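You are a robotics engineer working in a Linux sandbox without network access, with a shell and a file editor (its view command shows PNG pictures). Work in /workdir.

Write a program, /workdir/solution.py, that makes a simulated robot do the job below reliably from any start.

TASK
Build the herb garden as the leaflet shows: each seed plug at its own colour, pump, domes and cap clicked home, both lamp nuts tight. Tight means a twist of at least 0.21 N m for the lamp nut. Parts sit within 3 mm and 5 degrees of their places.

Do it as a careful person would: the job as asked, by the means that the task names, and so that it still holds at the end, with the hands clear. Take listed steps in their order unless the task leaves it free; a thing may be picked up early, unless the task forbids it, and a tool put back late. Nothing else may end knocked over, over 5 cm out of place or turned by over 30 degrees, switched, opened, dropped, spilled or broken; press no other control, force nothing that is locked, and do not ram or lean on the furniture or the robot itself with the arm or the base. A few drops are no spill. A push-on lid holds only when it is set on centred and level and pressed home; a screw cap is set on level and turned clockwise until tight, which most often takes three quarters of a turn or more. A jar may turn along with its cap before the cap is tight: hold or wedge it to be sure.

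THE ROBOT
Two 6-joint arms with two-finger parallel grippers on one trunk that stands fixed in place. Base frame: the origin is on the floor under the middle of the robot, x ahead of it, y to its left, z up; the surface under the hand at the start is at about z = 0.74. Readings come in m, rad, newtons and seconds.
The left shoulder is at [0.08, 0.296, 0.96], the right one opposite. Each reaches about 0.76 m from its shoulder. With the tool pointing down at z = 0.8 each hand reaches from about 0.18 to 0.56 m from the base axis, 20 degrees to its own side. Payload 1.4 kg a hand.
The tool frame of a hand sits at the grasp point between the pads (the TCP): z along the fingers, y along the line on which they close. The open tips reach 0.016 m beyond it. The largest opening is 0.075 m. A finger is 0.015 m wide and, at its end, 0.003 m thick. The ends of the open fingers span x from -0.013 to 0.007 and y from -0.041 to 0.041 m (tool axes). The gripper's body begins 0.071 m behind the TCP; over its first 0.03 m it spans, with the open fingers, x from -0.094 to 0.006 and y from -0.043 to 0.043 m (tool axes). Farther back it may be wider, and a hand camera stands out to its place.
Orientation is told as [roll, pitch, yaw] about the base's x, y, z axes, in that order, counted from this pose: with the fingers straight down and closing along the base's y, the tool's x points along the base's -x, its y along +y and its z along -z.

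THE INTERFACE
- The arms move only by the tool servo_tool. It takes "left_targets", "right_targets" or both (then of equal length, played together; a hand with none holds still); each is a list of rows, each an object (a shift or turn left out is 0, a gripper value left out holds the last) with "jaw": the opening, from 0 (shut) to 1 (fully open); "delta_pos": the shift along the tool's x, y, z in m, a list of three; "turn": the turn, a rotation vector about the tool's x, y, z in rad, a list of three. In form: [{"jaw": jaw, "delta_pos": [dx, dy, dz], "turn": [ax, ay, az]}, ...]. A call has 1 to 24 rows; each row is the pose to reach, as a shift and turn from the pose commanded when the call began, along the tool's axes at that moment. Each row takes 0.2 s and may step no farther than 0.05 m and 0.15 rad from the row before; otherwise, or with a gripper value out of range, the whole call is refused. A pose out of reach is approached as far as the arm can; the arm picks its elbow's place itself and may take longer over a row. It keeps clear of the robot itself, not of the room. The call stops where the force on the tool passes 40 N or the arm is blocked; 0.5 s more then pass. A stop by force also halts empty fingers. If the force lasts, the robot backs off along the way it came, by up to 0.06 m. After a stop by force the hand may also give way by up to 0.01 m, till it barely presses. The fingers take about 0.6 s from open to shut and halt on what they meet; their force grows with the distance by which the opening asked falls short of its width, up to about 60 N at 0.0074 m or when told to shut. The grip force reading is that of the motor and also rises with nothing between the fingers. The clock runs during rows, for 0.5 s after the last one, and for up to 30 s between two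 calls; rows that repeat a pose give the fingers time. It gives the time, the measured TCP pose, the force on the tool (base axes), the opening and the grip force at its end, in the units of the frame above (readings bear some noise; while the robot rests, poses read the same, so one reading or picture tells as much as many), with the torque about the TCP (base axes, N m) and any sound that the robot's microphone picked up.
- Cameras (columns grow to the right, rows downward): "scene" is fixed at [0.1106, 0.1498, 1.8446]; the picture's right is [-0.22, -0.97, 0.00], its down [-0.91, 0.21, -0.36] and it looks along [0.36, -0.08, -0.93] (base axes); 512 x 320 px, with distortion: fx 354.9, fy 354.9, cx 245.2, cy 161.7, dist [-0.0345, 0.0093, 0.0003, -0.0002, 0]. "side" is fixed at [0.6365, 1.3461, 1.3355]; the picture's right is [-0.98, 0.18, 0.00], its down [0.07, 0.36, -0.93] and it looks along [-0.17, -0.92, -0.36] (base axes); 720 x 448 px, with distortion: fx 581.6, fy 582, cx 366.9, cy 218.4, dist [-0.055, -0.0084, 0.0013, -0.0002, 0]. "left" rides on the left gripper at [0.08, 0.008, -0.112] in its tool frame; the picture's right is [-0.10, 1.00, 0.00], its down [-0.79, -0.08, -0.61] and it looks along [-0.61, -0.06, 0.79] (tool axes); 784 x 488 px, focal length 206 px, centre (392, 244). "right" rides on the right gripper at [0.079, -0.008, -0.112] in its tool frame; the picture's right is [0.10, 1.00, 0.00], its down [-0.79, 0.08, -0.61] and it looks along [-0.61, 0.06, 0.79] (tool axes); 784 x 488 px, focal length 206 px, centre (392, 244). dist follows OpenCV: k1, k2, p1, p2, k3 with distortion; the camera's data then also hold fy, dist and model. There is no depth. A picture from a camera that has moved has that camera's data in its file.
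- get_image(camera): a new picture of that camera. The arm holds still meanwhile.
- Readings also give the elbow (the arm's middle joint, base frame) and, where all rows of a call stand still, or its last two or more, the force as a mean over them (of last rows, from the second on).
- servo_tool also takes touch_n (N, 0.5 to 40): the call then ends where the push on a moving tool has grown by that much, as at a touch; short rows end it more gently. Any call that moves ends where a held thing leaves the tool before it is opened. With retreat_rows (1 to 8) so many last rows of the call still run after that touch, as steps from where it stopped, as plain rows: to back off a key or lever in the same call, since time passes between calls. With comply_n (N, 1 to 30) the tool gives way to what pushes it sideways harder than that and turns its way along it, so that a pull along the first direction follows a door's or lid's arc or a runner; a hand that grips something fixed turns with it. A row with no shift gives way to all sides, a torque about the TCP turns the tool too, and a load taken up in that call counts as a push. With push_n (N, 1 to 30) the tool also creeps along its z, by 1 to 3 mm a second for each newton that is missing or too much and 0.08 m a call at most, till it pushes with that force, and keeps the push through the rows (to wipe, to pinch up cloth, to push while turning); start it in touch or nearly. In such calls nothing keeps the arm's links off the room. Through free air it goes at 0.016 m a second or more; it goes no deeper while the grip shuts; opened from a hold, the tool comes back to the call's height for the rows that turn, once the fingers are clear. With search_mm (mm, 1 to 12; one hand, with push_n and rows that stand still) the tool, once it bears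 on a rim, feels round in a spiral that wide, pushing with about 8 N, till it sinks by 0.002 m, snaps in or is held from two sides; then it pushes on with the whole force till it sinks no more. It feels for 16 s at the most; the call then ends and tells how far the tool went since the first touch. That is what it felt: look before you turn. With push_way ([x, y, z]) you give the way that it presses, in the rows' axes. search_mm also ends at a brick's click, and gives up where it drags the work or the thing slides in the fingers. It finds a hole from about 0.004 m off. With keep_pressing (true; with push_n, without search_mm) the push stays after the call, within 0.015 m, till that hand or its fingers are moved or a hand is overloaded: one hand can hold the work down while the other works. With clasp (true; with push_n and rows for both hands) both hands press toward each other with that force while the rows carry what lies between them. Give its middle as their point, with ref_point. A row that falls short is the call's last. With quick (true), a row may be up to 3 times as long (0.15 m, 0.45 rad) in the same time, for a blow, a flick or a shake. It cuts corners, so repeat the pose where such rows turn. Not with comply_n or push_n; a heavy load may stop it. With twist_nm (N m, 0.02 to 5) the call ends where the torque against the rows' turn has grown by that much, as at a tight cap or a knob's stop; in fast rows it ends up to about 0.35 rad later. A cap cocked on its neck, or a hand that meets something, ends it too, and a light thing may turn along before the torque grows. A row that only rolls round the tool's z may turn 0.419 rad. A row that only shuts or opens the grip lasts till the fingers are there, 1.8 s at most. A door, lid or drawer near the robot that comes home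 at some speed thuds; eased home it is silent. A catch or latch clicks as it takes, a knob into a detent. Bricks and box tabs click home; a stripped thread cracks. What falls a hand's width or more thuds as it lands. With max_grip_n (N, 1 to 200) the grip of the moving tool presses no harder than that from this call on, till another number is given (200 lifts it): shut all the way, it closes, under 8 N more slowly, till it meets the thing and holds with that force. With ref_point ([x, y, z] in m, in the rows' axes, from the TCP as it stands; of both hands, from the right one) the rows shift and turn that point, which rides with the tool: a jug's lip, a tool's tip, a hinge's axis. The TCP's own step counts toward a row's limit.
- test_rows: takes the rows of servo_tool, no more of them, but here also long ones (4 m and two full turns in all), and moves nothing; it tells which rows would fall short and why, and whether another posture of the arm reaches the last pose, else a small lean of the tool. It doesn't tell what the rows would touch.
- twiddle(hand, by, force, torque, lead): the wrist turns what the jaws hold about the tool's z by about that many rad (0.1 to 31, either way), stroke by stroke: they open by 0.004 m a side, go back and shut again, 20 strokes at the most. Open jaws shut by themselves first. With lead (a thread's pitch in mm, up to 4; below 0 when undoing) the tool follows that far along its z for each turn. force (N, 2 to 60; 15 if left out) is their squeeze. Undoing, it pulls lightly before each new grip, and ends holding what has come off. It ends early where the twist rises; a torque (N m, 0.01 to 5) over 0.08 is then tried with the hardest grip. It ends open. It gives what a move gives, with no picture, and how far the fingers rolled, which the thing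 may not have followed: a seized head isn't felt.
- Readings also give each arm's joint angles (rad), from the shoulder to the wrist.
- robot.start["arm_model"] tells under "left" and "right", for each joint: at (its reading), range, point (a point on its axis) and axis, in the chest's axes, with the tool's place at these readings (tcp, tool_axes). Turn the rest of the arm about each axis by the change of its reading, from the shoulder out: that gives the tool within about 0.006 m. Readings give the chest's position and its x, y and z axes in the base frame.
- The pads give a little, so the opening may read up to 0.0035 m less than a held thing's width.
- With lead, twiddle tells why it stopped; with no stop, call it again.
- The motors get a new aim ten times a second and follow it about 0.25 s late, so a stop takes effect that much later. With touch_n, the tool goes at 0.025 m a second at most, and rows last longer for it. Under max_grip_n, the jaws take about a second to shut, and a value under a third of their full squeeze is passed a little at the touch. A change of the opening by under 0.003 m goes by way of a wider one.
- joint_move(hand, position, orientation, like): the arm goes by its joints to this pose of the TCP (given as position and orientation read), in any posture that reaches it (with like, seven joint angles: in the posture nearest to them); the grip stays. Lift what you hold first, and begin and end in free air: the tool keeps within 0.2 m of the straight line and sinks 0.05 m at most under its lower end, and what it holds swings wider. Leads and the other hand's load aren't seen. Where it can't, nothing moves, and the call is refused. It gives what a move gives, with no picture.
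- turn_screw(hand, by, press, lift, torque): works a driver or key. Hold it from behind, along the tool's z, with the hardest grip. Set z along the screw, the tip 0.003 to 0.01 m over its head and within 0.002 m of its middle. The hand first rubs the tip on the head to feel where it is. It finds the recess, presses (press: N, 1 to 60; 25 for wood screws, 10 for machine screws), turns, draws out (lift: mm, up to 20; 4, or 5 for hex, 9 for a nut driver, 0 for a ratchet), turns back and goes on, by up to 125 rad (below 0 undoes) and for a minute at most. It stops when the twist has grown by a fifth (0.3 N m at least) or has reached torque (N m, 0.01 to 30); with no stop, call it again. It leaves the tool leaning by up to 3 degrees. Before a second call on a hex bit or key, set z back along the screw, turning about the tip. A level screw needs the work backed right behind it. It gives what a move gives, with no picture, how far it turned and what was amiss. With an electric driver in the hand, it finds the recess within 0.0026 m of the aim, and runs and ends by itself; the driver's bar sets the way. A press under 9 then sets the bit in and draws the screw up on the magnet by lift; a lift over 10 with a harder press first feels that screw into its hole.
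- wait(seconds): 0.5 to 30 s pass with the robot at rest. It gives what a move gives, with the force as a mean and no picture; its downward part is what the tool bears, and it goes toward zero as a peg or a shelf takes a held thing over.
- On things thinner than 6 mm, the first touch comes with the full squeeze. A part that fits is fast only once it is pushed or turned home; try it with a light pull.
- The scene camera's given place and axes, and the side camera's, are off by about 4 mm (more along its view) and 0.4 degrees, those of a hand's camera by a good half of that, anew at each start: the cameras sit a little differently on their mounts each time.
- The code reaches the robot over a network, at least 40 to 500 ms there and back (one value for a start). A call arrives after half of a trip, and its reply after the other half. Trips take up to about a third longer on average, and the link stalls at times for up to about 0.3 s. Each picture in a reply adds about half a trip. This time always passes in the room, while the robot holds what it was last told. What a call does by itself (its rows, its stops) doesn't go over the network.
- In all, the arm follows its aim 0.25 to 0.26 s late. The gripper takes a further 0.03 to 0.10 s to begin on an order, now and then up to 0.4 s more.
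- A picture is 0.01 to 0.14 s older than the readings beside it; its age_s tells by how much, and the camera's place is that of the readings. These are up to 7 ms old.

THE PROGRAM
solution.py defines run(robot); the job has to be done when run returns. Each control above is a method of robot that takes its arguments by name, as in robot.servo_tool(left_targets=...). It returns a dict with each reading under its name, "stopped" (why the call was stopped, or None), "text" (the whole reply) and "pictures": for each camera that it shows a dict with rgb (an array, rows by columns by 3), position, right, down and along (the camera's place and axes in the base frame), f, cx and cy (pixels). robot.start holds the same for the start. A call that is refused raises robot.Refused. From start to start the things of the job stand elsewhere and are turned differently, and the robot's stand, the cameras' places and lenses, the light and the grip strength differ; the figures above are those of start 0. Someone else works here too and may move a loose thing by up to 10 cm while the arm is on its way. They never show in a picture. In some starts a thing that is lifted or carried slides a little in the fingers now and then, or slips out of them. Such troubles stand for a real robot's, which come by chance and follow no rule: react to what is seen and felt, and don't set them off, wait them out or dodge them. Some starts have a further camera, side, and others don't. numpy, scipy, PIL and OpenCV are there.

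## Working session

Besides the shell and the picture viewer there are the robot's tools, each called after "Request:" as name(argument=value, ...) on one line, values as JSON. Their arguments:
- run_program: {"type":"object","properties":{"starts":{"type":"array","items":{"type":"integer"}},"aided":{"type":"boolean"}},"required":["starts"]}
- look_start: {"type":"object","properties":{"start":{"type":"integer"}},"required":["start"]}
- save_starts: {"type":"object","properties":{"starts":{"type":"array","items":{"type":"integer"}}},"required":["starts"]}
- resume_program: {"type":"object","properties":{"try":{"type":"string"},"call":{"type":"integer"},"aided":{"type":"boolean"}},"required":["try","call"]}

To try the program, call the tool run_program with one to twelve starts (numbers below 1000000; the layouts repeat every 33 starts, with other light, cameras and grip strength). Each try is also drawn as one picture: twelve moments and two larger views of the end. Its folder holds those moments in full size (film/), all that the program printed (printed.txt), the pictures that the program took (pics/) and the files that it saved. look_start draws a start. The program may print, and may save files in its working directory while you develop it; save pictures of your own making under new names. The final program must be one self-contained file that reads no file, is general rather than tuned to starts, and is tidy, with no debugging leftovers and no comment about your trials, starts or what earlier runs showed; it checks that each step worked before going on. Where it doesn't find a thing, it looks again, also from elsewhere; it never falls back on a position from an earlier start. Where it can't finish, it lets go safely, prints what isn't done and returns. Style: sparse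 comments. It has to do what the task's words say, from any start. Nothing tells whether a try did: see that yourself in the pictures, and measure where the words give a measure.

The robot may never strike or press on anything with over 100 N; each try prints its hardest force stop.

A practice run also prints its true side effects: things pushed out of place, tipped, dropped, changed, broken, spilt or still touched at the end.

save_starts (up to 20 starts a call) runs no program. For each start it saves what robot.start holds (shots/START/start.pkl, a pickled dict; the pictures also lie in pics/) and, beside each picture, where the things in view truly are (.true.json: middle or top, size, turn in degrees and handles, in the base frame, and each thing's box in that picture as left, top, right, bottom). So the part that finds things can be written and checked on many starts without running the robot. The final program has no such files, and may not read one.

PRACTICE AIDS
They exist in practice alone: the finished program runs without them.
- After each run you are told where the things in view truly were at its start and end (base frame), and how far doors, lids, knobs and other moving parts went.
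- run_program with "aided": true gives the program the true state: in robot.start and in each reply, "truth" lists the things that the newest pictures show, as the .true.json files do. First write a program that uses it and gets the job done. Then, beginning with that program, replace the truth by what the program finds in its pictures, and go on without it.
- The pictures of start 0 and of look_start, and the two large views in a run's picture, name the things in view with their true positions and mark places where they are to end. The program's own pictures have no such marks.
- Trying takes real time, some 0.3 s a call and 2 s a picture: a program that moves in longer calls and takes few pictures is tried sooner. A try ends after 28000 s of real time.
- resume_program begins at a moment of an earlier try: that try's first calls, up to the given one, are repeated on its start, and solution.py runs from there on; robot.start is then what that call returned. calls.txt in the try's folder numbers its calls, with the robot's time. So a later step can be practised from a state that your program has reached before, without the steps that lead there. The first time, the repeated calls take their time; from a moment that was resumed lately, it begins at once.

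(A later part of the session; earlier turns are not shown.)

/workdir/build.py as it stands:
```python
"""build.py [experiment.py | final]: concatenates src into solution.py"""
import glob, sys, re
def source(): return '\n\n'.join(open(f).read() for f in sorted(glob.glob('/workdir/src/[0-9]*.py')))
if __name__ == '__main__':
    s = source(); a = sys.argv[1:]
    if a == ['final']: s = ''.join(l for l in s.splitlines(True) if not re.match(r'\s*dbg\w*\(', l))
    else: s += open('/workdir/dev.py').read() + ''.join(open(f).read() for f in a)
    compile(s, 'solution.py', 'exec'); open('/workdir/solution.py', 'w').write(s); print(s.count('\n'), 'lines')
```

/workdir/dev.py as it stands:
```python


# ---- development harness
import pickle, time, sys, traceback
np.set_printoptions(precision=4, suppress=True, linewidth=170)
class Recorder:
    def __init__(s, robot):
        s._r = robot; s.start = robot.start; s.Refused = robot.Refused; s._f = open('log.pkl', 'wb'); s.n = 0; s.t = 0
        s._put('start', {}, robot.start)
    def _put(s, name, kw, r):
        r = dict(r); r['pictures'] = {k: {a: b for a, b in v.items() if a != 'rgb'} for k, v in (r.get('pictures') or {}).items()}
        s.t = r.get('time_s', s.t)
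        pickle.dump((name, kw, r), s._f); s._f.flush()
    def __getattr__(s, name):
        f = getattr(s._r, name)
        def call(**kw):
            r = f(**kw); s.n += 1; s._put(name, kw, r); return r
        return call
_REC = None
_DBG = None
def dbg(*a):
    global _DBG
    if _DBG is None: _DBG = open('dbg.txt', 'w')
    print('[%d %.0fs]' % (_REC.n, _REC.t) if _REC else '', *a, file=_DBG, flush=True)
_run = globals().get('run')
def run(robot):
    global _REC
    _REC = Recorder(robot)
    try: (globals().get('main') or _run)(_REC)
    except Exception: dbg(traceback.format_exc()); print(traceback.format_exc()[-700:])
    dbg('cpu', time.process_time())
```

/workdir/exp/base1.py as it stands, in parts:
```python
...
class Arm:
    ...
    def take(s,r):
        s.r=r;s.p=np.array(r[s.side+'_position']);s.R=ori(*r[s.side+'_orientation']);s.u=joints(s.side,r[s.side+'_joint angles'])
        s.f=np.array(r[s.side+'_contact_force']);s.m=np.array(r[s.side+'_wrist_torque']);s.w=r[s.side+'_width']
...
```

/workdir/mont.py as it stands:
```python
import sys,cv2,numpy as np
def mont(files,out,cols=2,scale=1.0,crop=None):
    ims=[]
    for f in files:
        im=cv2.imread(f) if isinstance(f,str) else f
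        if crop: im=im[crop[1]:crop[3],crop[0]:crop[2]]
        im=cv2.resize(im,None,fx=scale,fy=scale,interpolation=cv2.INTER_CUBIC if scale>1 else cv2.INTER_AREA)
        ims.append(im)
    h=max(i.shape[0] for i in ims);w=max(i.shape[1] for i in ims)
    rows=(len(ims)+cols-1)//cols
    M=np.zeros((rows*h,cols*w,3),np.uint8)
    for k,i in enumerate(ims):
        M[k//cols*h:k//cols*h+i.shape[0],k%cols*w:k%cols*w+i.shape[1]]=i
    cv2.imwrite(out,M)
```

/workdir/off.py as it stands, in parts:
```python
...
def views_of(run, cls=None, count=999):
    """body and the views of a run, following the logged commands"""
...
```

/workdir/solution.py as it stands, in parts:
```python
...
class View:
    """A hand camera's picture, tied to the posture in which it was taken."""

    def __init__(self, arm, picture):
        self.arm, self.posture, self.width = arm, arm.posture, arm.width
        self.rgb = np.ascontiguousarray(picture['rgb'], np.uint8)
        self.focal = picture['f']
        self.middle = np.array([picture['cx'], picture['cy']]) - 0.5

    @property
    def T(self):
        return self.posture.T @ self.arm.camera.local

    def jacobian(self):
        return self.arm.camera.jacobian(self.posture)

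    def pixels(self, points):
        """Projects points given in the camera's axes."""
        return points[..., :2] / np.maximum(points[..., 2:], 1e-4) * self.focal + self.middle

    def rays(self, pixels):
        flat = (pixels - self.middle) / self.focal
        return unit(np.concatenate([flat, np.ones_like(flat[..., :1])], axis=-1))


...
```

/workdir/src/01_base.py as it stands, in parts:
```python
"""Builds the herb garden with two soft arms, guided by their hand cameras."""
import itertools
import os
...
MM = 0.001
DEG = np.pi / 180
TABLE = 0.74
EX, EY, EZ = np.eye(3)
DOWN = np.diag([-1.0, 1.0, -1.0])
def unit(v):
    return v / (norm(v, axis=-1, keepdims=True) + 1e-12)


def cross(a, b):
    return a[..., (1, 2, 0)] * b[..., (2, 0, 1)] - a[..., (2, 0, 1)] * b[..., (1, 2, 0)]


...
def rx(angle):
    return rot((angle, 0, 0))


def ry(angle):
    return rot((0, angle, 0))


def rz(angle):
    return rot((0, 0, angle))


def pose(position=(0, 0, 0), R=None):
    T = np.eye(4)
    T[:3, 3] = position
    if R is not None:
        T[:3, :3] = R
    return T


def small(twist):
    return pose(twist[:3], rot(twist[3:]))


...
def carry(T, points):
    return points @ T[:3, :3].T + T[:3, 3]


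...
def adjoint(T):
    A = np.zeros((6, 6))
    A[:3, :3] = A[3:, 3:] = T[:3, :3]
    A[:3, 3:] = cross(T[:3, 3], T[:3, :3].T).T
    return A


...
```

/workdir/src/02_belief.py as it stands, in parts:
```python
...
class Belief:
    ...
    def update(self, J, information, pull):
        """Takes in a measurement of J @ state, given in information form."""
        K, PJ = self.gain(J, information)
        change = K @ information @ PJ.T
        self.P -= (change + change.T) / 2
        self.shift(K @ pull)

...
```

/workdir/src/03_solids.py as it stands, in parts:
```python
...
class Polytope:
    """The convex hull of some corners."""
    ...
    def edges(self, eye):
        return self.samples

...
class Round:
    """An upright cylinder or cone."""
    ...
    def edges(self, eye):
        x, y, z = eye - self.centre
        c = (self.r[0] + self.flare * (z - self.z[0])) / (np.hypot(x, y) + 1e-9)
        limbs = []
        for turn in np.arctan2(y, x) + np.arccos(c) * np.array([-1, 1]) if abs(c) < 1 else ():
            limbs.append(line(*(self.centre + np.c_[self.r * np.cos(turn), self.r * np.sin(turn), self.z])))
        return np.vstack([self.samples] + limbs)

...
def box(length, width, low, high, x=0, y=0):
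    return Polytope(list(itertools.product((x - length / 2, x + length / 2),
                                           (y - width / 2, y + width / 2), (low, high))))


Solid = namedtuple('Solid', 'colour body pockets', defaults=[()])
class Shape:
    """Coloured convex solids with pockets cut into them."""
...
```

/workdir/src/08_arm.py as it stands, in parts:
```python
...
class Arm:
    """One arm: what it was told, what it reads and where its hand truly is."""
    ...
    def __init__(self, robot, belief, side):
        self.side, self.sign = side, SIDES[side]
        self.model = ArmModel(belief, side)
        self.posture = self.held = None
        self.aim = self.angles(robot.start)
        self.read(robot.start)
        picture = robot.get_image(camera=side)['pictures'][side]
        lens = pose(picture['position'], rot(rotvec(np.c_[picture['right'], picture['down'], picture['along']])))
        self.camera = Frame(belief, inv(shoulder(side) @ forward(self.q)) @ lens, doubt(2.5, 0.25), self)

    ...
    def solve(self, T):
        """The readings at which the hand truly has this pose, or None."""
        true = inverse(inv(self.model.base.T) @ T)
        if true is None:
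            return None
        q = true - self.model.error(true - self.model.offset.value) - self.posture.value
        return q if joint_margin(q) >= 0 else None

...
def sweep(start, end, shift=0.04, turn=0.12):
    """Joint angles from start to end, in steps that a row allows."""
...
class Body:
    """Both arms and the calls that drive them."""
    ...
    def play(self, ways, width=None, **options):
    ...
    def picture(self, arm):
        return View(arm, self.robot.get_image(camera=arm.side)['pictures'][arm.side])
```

View /workdir/v/a.png

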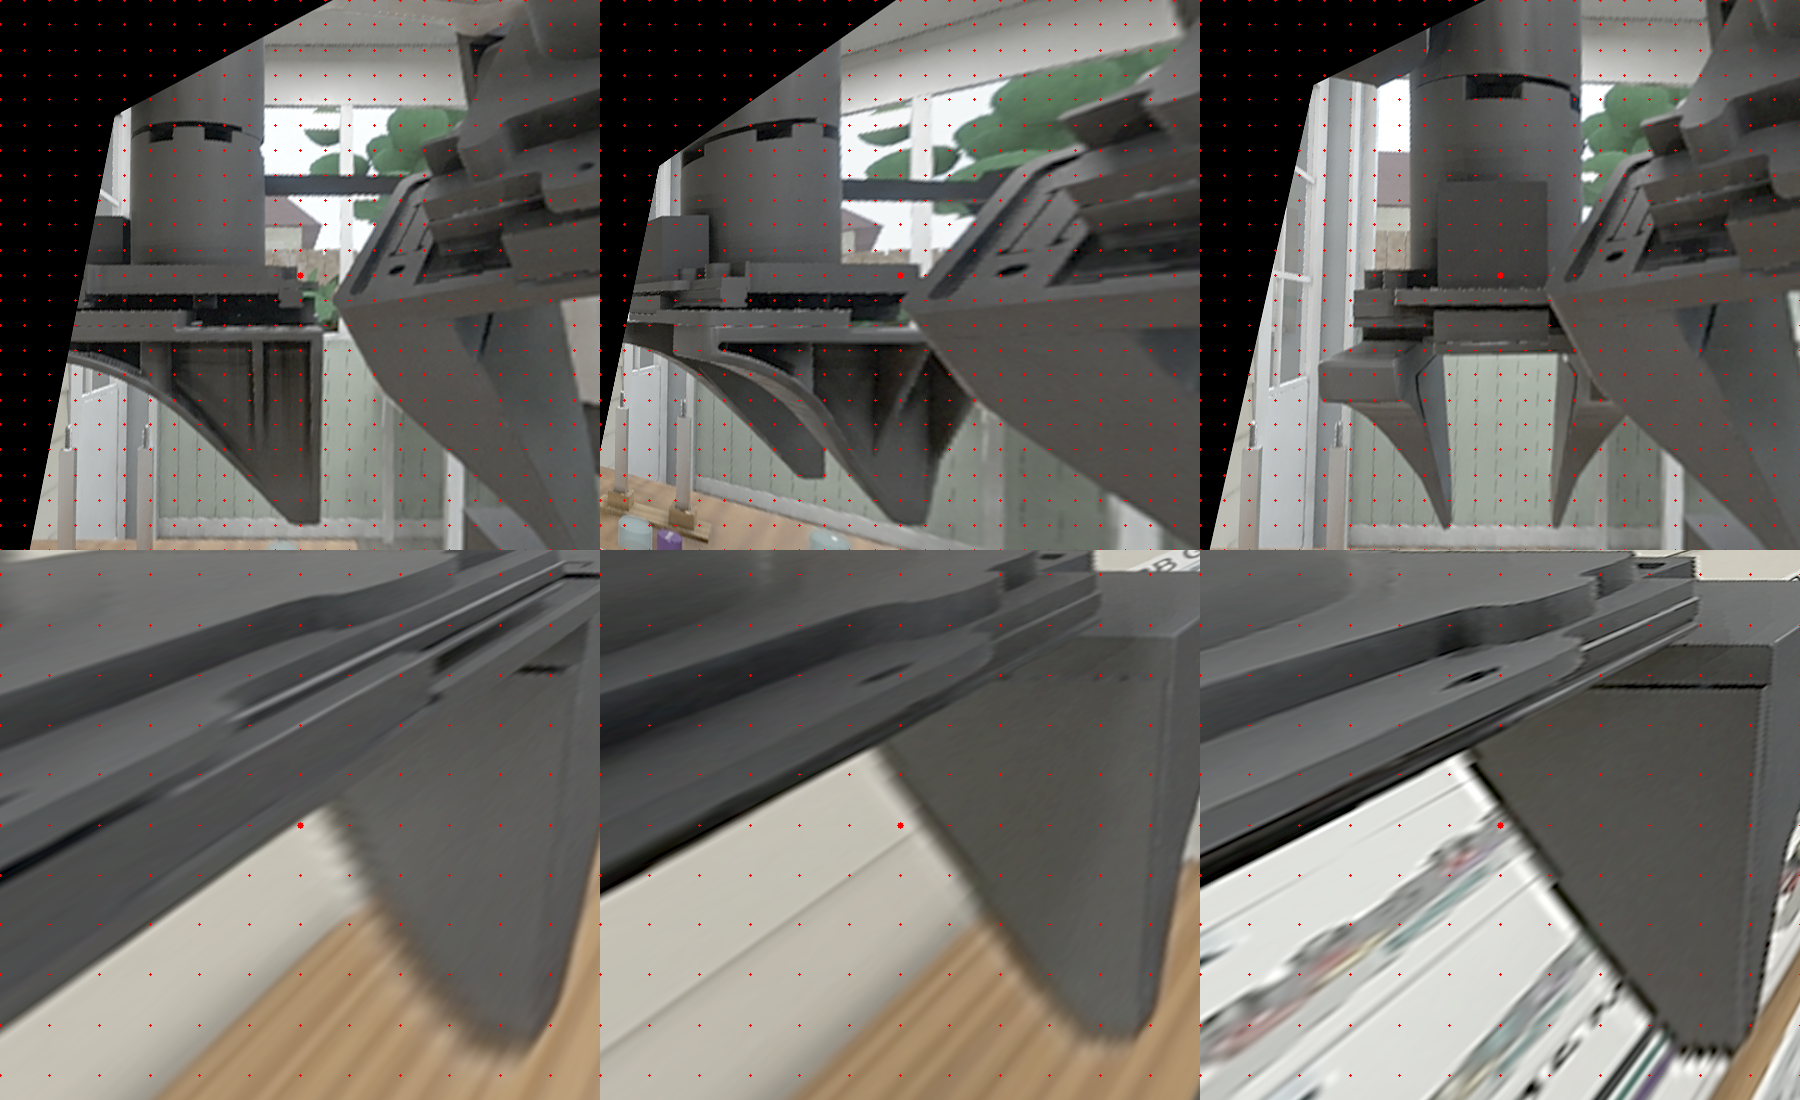

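```bash
cd /workdir && cat > src/04_parts.py <<'EOF'
# ---------------------------------------------------------------- the kit and the hands (mm)

WOOD, WHITE, DARK, TEAL = (140, 98, 58), (195, 195, 188), (48, 48, 48), (45, 125, 120)
GLASS, SOIL, MIRROR = (140, 152, 148), (55, 42, 32), (np.nan,) * 3
HERBS = {'basil': ((60, 125, 60), -118), 'thyme': ((95, 60, 135), -58),
         'dill': ((190, 155, 40), 58), 'chive': ((165, 45, 40), 118)}
POST_X = 165.5


def finger(s):
    def slab(*levels):
        return Polytope([(x, s * y, z) for z, back, inner, outer in levels for x in (back, 6.5) for y in (inner, outer)])
    tip, waist, knuckle, root = (16, -4, 0, 2.2), (1, -17.5, 0.5, 6.5), (-36, -50.8, 1.73, 24), (-56, -68.8, 2.4, 30)
    return Shape(Solid(DARK, slab(tip, waist)), Solid(DARK, slab(waist, knuckle, root)))


def kit():
    bore, sockets = Round(3, 50, 23, 27), [box(17, 17, 40, 71, x) for x in (-POST_X, POST_X)]
    filler = Round(-1, 24, 20)
    shapes = {
        'tank': Shape(Solid(WHITE, box(368, 120, 0, 70), [box(294, 108, 4, 70), *[box(17, 17, 40, 70, x) for x in (-POST_X, POST_X)]]),
                      *[Solid(WHITE, box(294, 4, 58, 64, y=y)) for y in (-52, 52)],
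                      Solid(TEAL, box(48, 40, 4, 10), [box(42, 34, 4, 10), box(12, 40, 4, 10)]),
                      Solid(TEAL, box(100, 0.2, 20, 50, y=-60.1))),
        'deck': Shape(Solid(DARK, box(292, 106, 0, 4), [Round(0, 4, 31, x=x) for _, x in HERBS.values()] + [Round(0, 4, 20)]),
                      Solid(DARK, Round(4, 23, 29), [Round(4, 23, 20)]),
                      *[Solid(colour, box(50, 22, 4, 4.2, x, -38)) for colour, x in HERBS.values()]),
        'basket': Shape(Solid(WHITE, Round(0, 35, 26, 29)), Solid(WHITE, Round(35, 38, 41), [Round(35, 38, 27)]),
                        Solid(WHITE, Round(38, 49, 32), [Round(38, 49, 27)])),
        'dome': Shape(Solid(GLASS, Round(0, 30, 40)), Solid(GLASS, Round(30, 37, 40, 30))),
        'cap': Shape(Solid(TEAL, Round(0, 20, 36))),
        'nut': Shape(Solid(DARK, Round(0, 15, 30))),
        'pump': Shape(Solid(DARK, box(40, 32, 0, 28)), Solid(DARK, Round(28, 36, 7))),
        'bar': Shape(Solid(WHITE, box(368, 48, 0, 16), [Round(0, 16, 10, x=x) for x in (-POST_X, POST_X)]),
                     Solid(TEAL, box(278, 15, 16, 16.2))),
        'post': Shape(Solid(MIRROR, box(16, 16, 0, 150)), Solid(MIRROR, Round(150, 175, 7))),
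        'rack': Shape(Solid(WOOD, box(248, 50, 6, 22), [Round(6, 22, 23, x=x) for x in (-90, -30, 30, 90)]),
                      Solid(WOOD, box(320, 50, 0, 6))),
        'holder': Shape(Solid(WOOD, box(149, 50, 0, 8)),
                        *[Solid(WOOD, box(32, 32, 8, 26, x), [box(18, 18, 8, 26, x)]) for x in (-42, 42)]),
    }
    for herb, (colour, _) in HERBS.items():
        shapes[herb] = Shape(Solid(SOIL, Round(0, 40, 20, 23)), Solid(colour, Round(40, 60, 24)))
    return shapes


SHAPES = kit()
FINGERS = {s: finger(s) for s in (-1, 1)}
PALM = Shape(Solid(DARK, box(101, 86, -87, -56, -43.5)), Solid(DARK, Round(-200, -87, 57, x=-44)))
EOF
cat > src/05_view.py <<'EOF'
# ---------------------------------------------------------------- pictures

Posed = namedtuple('Posed', 'T shape')
Match = namedtuple('Match', 'T support amount information pull')


def gripper(T, width):
    return [Posed(T @ pose(EY * s * width / 2), shape) for s, shape in FINGERS.items()] + [Posed(T, PALM)]


def cast(scene, eye, rays):
    """Depth, colour and index of what each ray meets; the colour of the room is unknown."""
    depth = np.minimum((TABLE - eye[2]) / np.minimum(rays[:, 2], -1e-6), 8)
    on_table = (np.abs(eye[:2] + depth[:, None] * rays[:, :2] - (0.55, 0)) < (0.4, 0.7)).all(1)
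    colour, owner = np.where(on_table[:, None], WOOD, np.nan), np.full(len(rays), -1)
    centres = np.array([carry(T, shape.centre) for T, shape in scene]) - eye
    gap = (centres ** 2).sum(1) - [shape.radius ** 2 for _, shape in scene]
    towards = centres @ rays.T > np.where(gap > 0, np.sqrt(np.abs(gap)), -9)[:, None]
    for k in np.flatnonzero(towards.any(1)):
        (T, shape), near = scene[k], np.flatnonzero(towards[k])
        origin, local = (eye - T[:3, 3]) @ T[:3, :3], rays[near] @ T[:3, :3] + 1e-12
        low, high = (shape.low - origin) / local, (shape.high - origin) / local
        boxed = np.minimum(low, high).max(1) < np.minimum(np.maximum(low, high).min(1), depth[near])
        if boxed.any():
            t, c = shape.cast(origin, local[boxed])
            closer = t < depth[near[boxed]]
            hit = near[boxed][closer]
            depth[hit], colour[hit], owner[hit] = t[closer], c[closer], k
    return depth, colour, owner


class View:
    """A hand camera's picture, tied to the posture in which it was taken."""

    def __init__(self, arm, picture):
        self.arm, self.posture, self.width = arm, arm.posture, arm.width
        self.rgb = np.ascontiguousarray(picture['rgb'], np.uint8)
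        self.focal = picture['f']
        self.middle = np.array([picture['cx'], picture['cy']]) - 0.5

    @property
    def T(self):
        return self.posture.T @ self.arm.camera.local

    def jacobian(self):
        return self.arm.camera.jacobian(self.posture)

    def robot(self):
        return gripper(self.posture.T, self.width)

    @functools.cached_property
    def hidden(self):
        mask, to_camera = np.zeros(self.rgb.shape[:2], np.uint8), inv(self.T)
        for T, shape in self.robot():
            for solid in shape.solids:
                corners = carry(to_camera @ T, solid.body.corners)
                if corners[:, 2].max() > 0.05:
                    corners[:, 2] = np.maximum(corners[:, 2], 0.01)
                    cv2.fillConvexPoly(mask, cv2.convexHull(self.pixels(corners).astype(np.int32)), 1)
        return cv2.dilate(mask, np.ones((11, 11), np.uint8)) > 0

    def pixels(self, points):
        """Projects points given in the camera's axes."""
        return points[..., :2] / np.maximum(points[..., 2:], 1e-4) * self.focal + self.middle

    def rays(self, pixels):
        flat = (pixels - self.middle) / self.focal
        return unit(np.concatenate([flat, np.ones_like(flat[..., :1])], axis=-1))

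    def contains(self, pixels):
        return (np.abs(pixels - self.middle) < self.middle - 4).all(-1)

    def colours(self, pixels):
        return cv2.remap(self.rgb, pixels.astype(np.float32), None, cv2.INTER_LINEAR,
                         borderMode=cv2.BORDER_REPLICATE) * self.arm.balance


class Outline:
    """The edges that a view should show of one shape, with the step in colour across each."""

    def __init__(self, view, T, shape, others):
        self.view, camera = view, view.T
        self.to_camera = inv(camera)
        self.samples = shape.edges(carry(inv(T), camera[:3, 3]))
        points, pixels, normals, length = self.project(T)
        run = np.cumsum(length * view.contains(pixels))
        kept = np.diff(run // max(2.5, run[-1] / 700), prepend=0) > 0
        probes = pixels[kept] + normals[kept] * np.reshape([-1.6, -0.1, 0.1, 1.6], (4, 1, 1))
        depth, colour, owner = cast([Posed(T, shape)] + others, camera[:3, 3],
                                    view.rays(probes.reshape(-1, 2)) @ camera[:3, :3].T)
        depth, colour, owner = depth.reshape(4, -1), colour.reshape(4, -1, 3), owner.reshape(4, -1)
        behind = depth / norm(points[kept], axis=1) - 1
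        step = colour[2] - colour[1]
        crowded = np.maximum(norm(colour[0] - colour[1], axis=1), norm(colour[3] - colour[2], axis=1))
        seen = ((behind[1:3].max(0) > -0.003) & ((owner == 0) | (behind > -0.02)).all(0) & (owner[1:3] == 0).any(0)
                & ~(crowded > 15 + 0.6 * norm(step, axis=1)))
        self.index = np.flatnonzero(kept)[seen]
        self.samples, self.step = self.samples[self.index], step[seen]
        self.contrast = norm(self.step, axis=1)
        self.weight = np.clip(np.nan_to_num(self.contrast, nan=60) / 80, 0.1, 1)

    def project(self, T):
        C = self.to_camera @ T
        points = carry(C, self.samples[:, :3])
        pixels = self.view.pixels(points)
        along = self.view.pixels(points + self.samples[:, 3:] @ C[:3, :3].T) - pixels
        return points, pixels, unit(along)[:, ::-1] * (1, -1), norm(along, axis=1)

    def sensitivity(self, T):
        """Pixels by which each sample moves across its edge for a small change of the pose."""
        points, _, normals, _ = self.project(T)
        slope = np.c_[normals, -(normals * points[:, :2]).sum(1) / points[:, 2]] * self.view.focal / points[:, 2:]
        slope = slope @ (self.to_camera @ T)[:3, :3]
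        return np.c_[slope, cross(self.samples[:, :3], slope)]

    def peaks(self, T, reach):
        """Strength (0 to 1) and exact place of the picture's edges along each sample's normal."""
        _, pixels, normals, _ = self.project(T)
        offsets = np.arange(-reach - 2, reach + 3)
        track = pixels[:, None] + offsets[:, None] * normals[:, None]
        strip = sum(self.view.colours(track + side * normals[:, None, ::-1] * (1, -1)) for side in (-1, 0, 1))
        slope = (strip[:, 2:] - strip[:, :-2]) / 6
        size, signed = norm(slope, axis=2), (slope @ unit(np.nan_to_num(self.step))[:, :, None])[..., 0]
        response = np.where((self.contrast > 50)[:, None], np.maximum(1.5 * signed - 0.5 * size, 0), size)
        before, here, after = response[:, :-2], response[:, 1:-1], response[:, 2:]
        floor = 3 + 0.06 * np.nan_to_num(self.contrast, nan=20)[:, None]
        strength = ((here > before) & (here >= after)) * here ** 3 / (here ** 3 + floor ** 3)
        return strength, offsets[2:-2] + np.clip((after - before) / (np.abs(4 * here - 2 * before - 2 * after) + 1e-6), -1, 1)


DRAWS = np.random.default_rng(1).normal(size=(1200, 6))


def search(J, strength, weight):
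    """The whitened change of pose that lays most samples onto edges."""
    spread, reach = np.median(norm(J, axis=1)), strength.shape[1] // 2
    offsets, draws = np.arange(2 * reach + 1), DRAWS[:1200 if spread > 3 else 300]
    cloud = 1.3 * draws
    for scale in (0.25, 0.1, 0.04):
        blur = max(0.8, scale * spread)
        table = np.minimum(strength @ np.exp(-((offsets - offsets[:, None]) / blur) ** 2 / 2), 1)
        cells = np.clip(cloud @ J.T + reach + 0.5, 0, 2 * reach).astype(int) + np.arange(len(J)) * len(offsets)
        score = table.take(cells) @ weight / weight.sum() - 0.006 * (cloud ** 2).sum(1)
        best = cloud[np.argsort(-score)[:10]]
        cloud = np.tile(best, (30, 1)) + scale * DRAWS[-300:]
    return best[0]


def fit(views, T, shape, covariance, others):
    """Lays a shape onto the edges in the views, starting from an uncertain pose."""
    values, axes = np.linalg.eigh(covariance)
    L, z, drawn = axes * np.sqrt(np.maximum(values, 0)), np.zeros(6), None
    for stage in range(3):
        now = T @ small(L @ z)
        if drawn is None or np.abs(J @ (z - drawn)).mean() > 1:
            outlines = [Outline(view, now, shape, [p for p in view.robot() if p.shape is not shape] + others)
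                        for view in views]
            outlines, drawn = [o for o in outlines if len(o.samples)], z
            if sum(o.weight.sum() for o in outlines) < 4:
                return Match(T, 0, 0, None, None)
        full = np.vstack([o.sensitivity(now) for o in outlines])
        J, weight = full @ L, np.concatenate([o.weight for o in outlines])
        reach = int(np.clip(3 * norm(J, axis=1).max() + 1, 3, 45)) if stage == 0 else 3
        strength, place = map(np.vstack, zip(*[o.peaks(now, reach) for o in outlines]))
        if stage == 0:
            z = search(J, strength, weight) if reach > 4 else z
            continue
        start = z
        for sigma in (1.3, 1.0, 0.8) if stage == 1 else (0.8, 0.7, 0.7):
            miss = place - (J @ (z - start))[:, None]
            share = strength * np.exp(-(miss / sigma) ** 2 / 2)
            share *= (weight / (0.2 + share.sum(1)) / 0.5 ** 2)[:, None]
            firmness, force = share.sum(1), (share * place).sum(1)
            z = start + np.linalg.solve(J.T * firmness @ J + np.eye(6), J.T @ force - start)
    support = (strength * np.exp(-(miss / 1.2) ** 2 / 2)).max(1) @ weight / weight.sum()
    # Bright faces seem to swell or shrink; that is solved for and dropped.
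    full = np.c_[full, np.concatenate([np.tanh(np.nan_to_num(o.step).sum(1) / 100) for o in outlines])]
    H, b = full.T * firmness @ full, full.T @ force
    swell = H[:6, 6] / (H[6, 6] + 1 / 0.15 ** 2)
    information, pull = H[:6, :6] - np.outer(swell, H[6, :6]), b[:6] - swell * b[6]
    return Match(T @ small(L @ z), support, weight.sum(), information, pull - information @ L @ (z - start))


def observe(view, T, jacobian, shape, others, needed=0.45):
    """Measures one shape in one view and, if it is there, corrects the belief."""
    belief = view.posture.belief
    J = adjoint(inv(T)) @ (jacobian - view.jacobian())
    jitter = 0.1 * MM + 0.15 * norm(T[:3, 3] - view.T[:3, 3]) / view.focal
    noise = np.diag(np.repeat([jitter, jitter / shape.radius], 3) ** 2)
    match = fit([view], T, shape, 2 * belief.spread(J) + noise, others)
    if match.support > needed:
        damping = inv(np.eye(6) + match.information @ noise)
        belief.update(J, damping @ match.information, damping @ match.pull)
    return match
EOF
sed -i 's/^import itertools/import functools\nimport itertools/' src/01_base.py
sed -i 's/        self.posture = self.held = None/        self.posture = self.held = None\n        self.balance = np.ones(3, np.float32)/' src/08_arm.py
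cat >> off.py <<'EOF'
def overlay(v, items, scale=3, crop=None, fingers=False, gamma=0.75, pad=12):
    """items: list of Posed; draws the visible edge samples; crop: index of the item to crop round"""
    scene = list(items) + v.robot(); pts = []
    for k, p in enumerate(scene[:len(items) + 2 * fingers]):
        o = Outline(v, p.T, p.shape, scene[:k] + scene[k + 1:])
        if len(o.samples):
            st, pl = o.peaks(p.T, 3); pts += list(zip(o.project(p.T)[1], (st * np.exp(-(pl / 1.2) ** 2 / 2)).max(1), o.weight))
    x0, y0, x1, y1 = 0, 0, 784, 488
    if isinstance(crop, int):
        p = items[crop]; uv = v.pixels(carry(inv(v.T) @ p.T, np.vstack([s.body.corners for s in p.shape.solids])))
        c = (uv.min(0) + uv.max(0)) / 2; r = min(np.ptp(uv, axis=0).max() / 2 + pad, 300); x0, y0, x1, y1 = *(c - r), *(c + r); scale = scale / (2 * r) if scale > 50 else scale
    elif crop: x0, y0, x1, y1 = crop
    M = np.array([[-scale, 0, x1 * scale], [0, -scale, y1 * scale]], float)
    im = cv2.warpAffine(v.rgb[..., ::-1], M, (int((x1 - x0) * scale), int((y1 - y0) * scale)), flags=cv2.INTER_CUBIC); im = (255 * (im / 255.) ** gamma).astype(np.uint8)
    for uv, s, w in pts:
        cv2.circle(im, tuple((16 * (M @ [*uv, 1])).astype(int).tolist()), 20 if w > 0.5 else 12, (0, 255, 0) if s > 0.4 else (0, 0, 255), -1, cv2.LINE_AA, 4)
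    return im
EOF
cat > /tmp/t3.py <<'EOF'
import sys;sys.path.insert(0,'/workdir')
from off import *
B,V=views_of('012_start4')
ims=[overlay(V[i],[],2.7,(220,170,570,400),True) for i in (18,19)]
for v in V[10:20]:
    for p in v.robot()[:2]:
        t=time.time();m=observe(v,p.T,v.posture.jacobian(),p.shape,[],0.3);print(v.arm.side,round(m.support,2),int(m.amount),v.arm.camera.local[:3,3]*1000,round(time.time()-t,3))
ims+=[overlay(V[i],[],2.7,(220,170,570,400),True) for i in (18,15)]
mont(ims,'v/a.png',2)
EOF
python /tmp/t3.py
```

```text
left 0.78 102 [  81.6683    7.3527 -111.0111] 0.013
left 0.66 104 [  81.8552    7.7282 -110.8692] 0.008
right 0.72 92 [  78.7229   -7.3471 -112.4967] 0.01
right 0.58 95 [  78.7445   -7.6656 -112.5868] 0.008
left 0.78 95 [  82.0887    7.5983 -110.8537] 0.007
left 0.69 100 [  82.1324    7.868  -110.7298] 0.007
right 0.49 102 [  78.6375   -7.5604 -112.7222] 0.005
right 0.6 95 [  78.668    -7.7142 -112.7905] 0.005
left 0.72 78 [  82.2672    7.7555 -110.718 ] 0.005
left 0.52 83 [  82.2935    7.5315 -110.6677] 0.005
right 0.53 82 [  78.6254   -7.5578 -112.9211] 0.006
right 0.62 78 [  78.6536   -7.5345 -112.9762] 0.005
left 0.62 42 [  82.2947    7.5416 -110.665 ] 0.005
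left 0.26 49 [  82.2947    7.5416 -110.665 ] 0.004
right 0.28 40 [  78.6536   -7.5345 -112.9762] 0.006
right 0.49 43 [  78.6716   -7.6159 -112.9746] 0.005
left 0.78 96 [  82.4083    7.454  -110.6476] 0.007
left 0.68 100 [  82.4265    7.6568 -110.5751] 0.007
right 0.49 100 [  78.5847   -7.5431 -113.0342] 0.005
right 0.6 93 [  78.5893   -7.6347 -113.0753] 0.005
```

View /workdir/v/a.png

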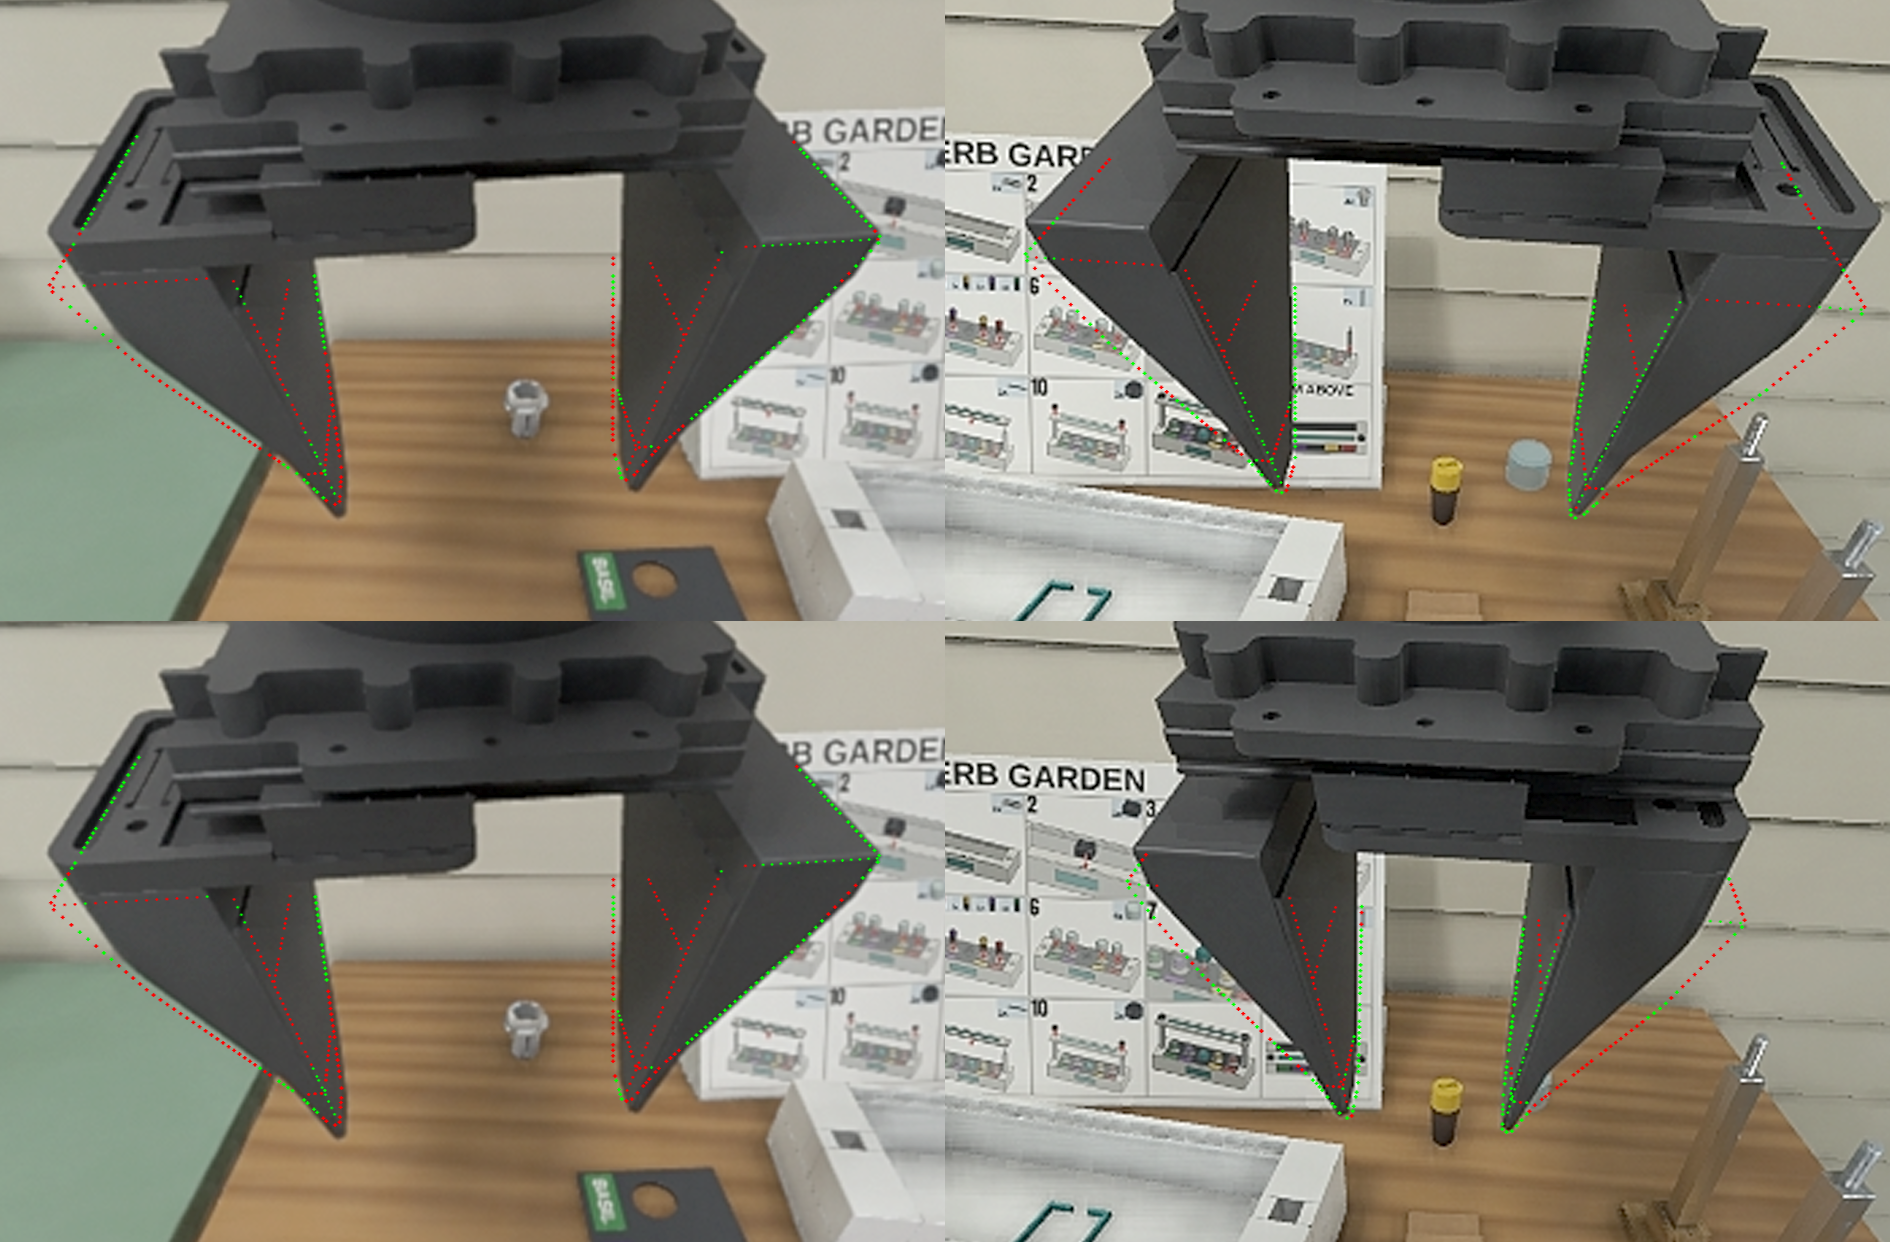

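```bash
cd /workdir && cat > exp/common.py <<'EOF'
def tool_(p, yaw, lean, roll=0): return pose(p, rz(yaw * DEG) @ ry(-lean * DEG) @ rx(roll * DEG) @ DOWN)
def goto_(B, a, T, hold=2, **k):
    q = a.solve(T)
    if q is None: print('no', T[:3, 3]); return
    return B.play({a: sweep(a.aim, q) + [q] * hold}, **k)
EOF
cat > exp/e2.py <<'EOF'
SURVEY = np.array([(0.0, 0.12, 1.27, 1.48, 0.0, 0.0), (0.68, 0.47, 1.07, 1.46, -0.28, -0.9), (0.4, 0.7, 0.72, 1.36, -0.12, -0.9),
                   (-0.15, 0.7, 0.72, 1.36, -0.22, 0.41), (-0.71, 0.72, 0.73, 1.21, 0.25, -0.4), (-0.61, 0.41, 1.23, 1.4, 0.1, 0.9), (0.06, 0.16, 1.54, 1.06, 0.0, 0.0)])
def mirrored(q, arm): return q * [arm.sign, 1, 1, 1, arm.sign, arm.sign]
def survey(B):
    V = []
    for ks in zip((0, 1, 2, 3, 4, 5, 6), (0, 5, 4, 3, 2, 1, 6)):
        ways = {a: sweep(a.aim, mirrored(SURVEY[k], a)) for a, k in zip(B.arms, ks)}
        B.play({a: w + w[-1:] * 2 for a, w in ways.items()})
        V += [B.picture(a) for a in B.arms]
    return V
def main(robot):
    B = Body(robot); survey(B); L, R = B.arms
    B.play({a: sweep(a.aim, np.array([0, 0.1, 1.2, 0.7, 0, 0])) for a in B.arms})
    for w in (0.045, 0.02, 0.075):
        B.play({a: [a.aim] * 4 for a in B.arms}, width=w); [B.picture(a) for a in B.arms]
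    rng = np.random.default_rng(int(robot.start['left_position'][0] * 1e4)); F = Arm.FRICTION; S = np.array([1, 1, -1, 1, -1, 1]); out = []
    for k in range(20):
        Q = {}
        for a in B.arms:
            while Q.get(a) is None: Q[a] = a.solve(tool_((rng.uniform(0.35, 0.5), a.sign * rng.uniform(0.15, 0.4), 1.0), rng.uniform(-40, 40), rng.uniform(5, 30)))
        m = k % 5; W = {a: sweep(a.aim, Q[a], 0.03, 0.1) for a in B.arms}
        for a, w in W.items():
            q = Q[a]; s = np.sign(q - a.q)
            if m == 0: w += [q] * 3
            if m == 1: W[a] = sweep(a.aim, q - 0.01 * s, 0.03, 0.1) + [q, q + 0.5 * F * s, q + F * s, q + F * s]
            if m == 2: w += [q] + [q + S * F * A * (-1) ** i for i, A in enumerate(np.linspace(2.8, 1.0, 10))] + [q]
            if m == 3: w += [q + S * F * A * (-1) ** i for i, A in enumerate(np.linspace(1.9, 0.9, 7)) for _ in (0, 1)] + [q]
            if m == 4: w += [q] * 2
        try: B.play(W)
        except robot.Refused as e: dbg(e); continue
        out += [(k, m, 0, a.side, Q[a], a.aim, a.q, a.force, a.torque) for a in B.arms]
        for it in range(1, 6):
            W = {}
            for a in B.arms:
                e = Q[a] - a.q; s = np.sign(e) * (np.abs(e) > 0.0012)
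                if m == 0: W[a] = [a.aim]
                elif m == 4: W[a] = [Q[a] + F * s * (0.6 + 0.12 * it)] * 2
                else: W[a] = [np.where((a.aim - a.q) * s > 0.7 * F, a.aim + e, Q[a] + 0.9 * F * s)]
            B.play(W); out += [(k, m, it, a.side, Q[a], a.aim, a.q, a.force, a.torque) for a in B.arms]
            if m == 0: break
    pickle.dump(out, open('out.pkl', 'wb'))
EOF
python build.py exp/common.py exp/e2.py
```

```text
917 lines
```

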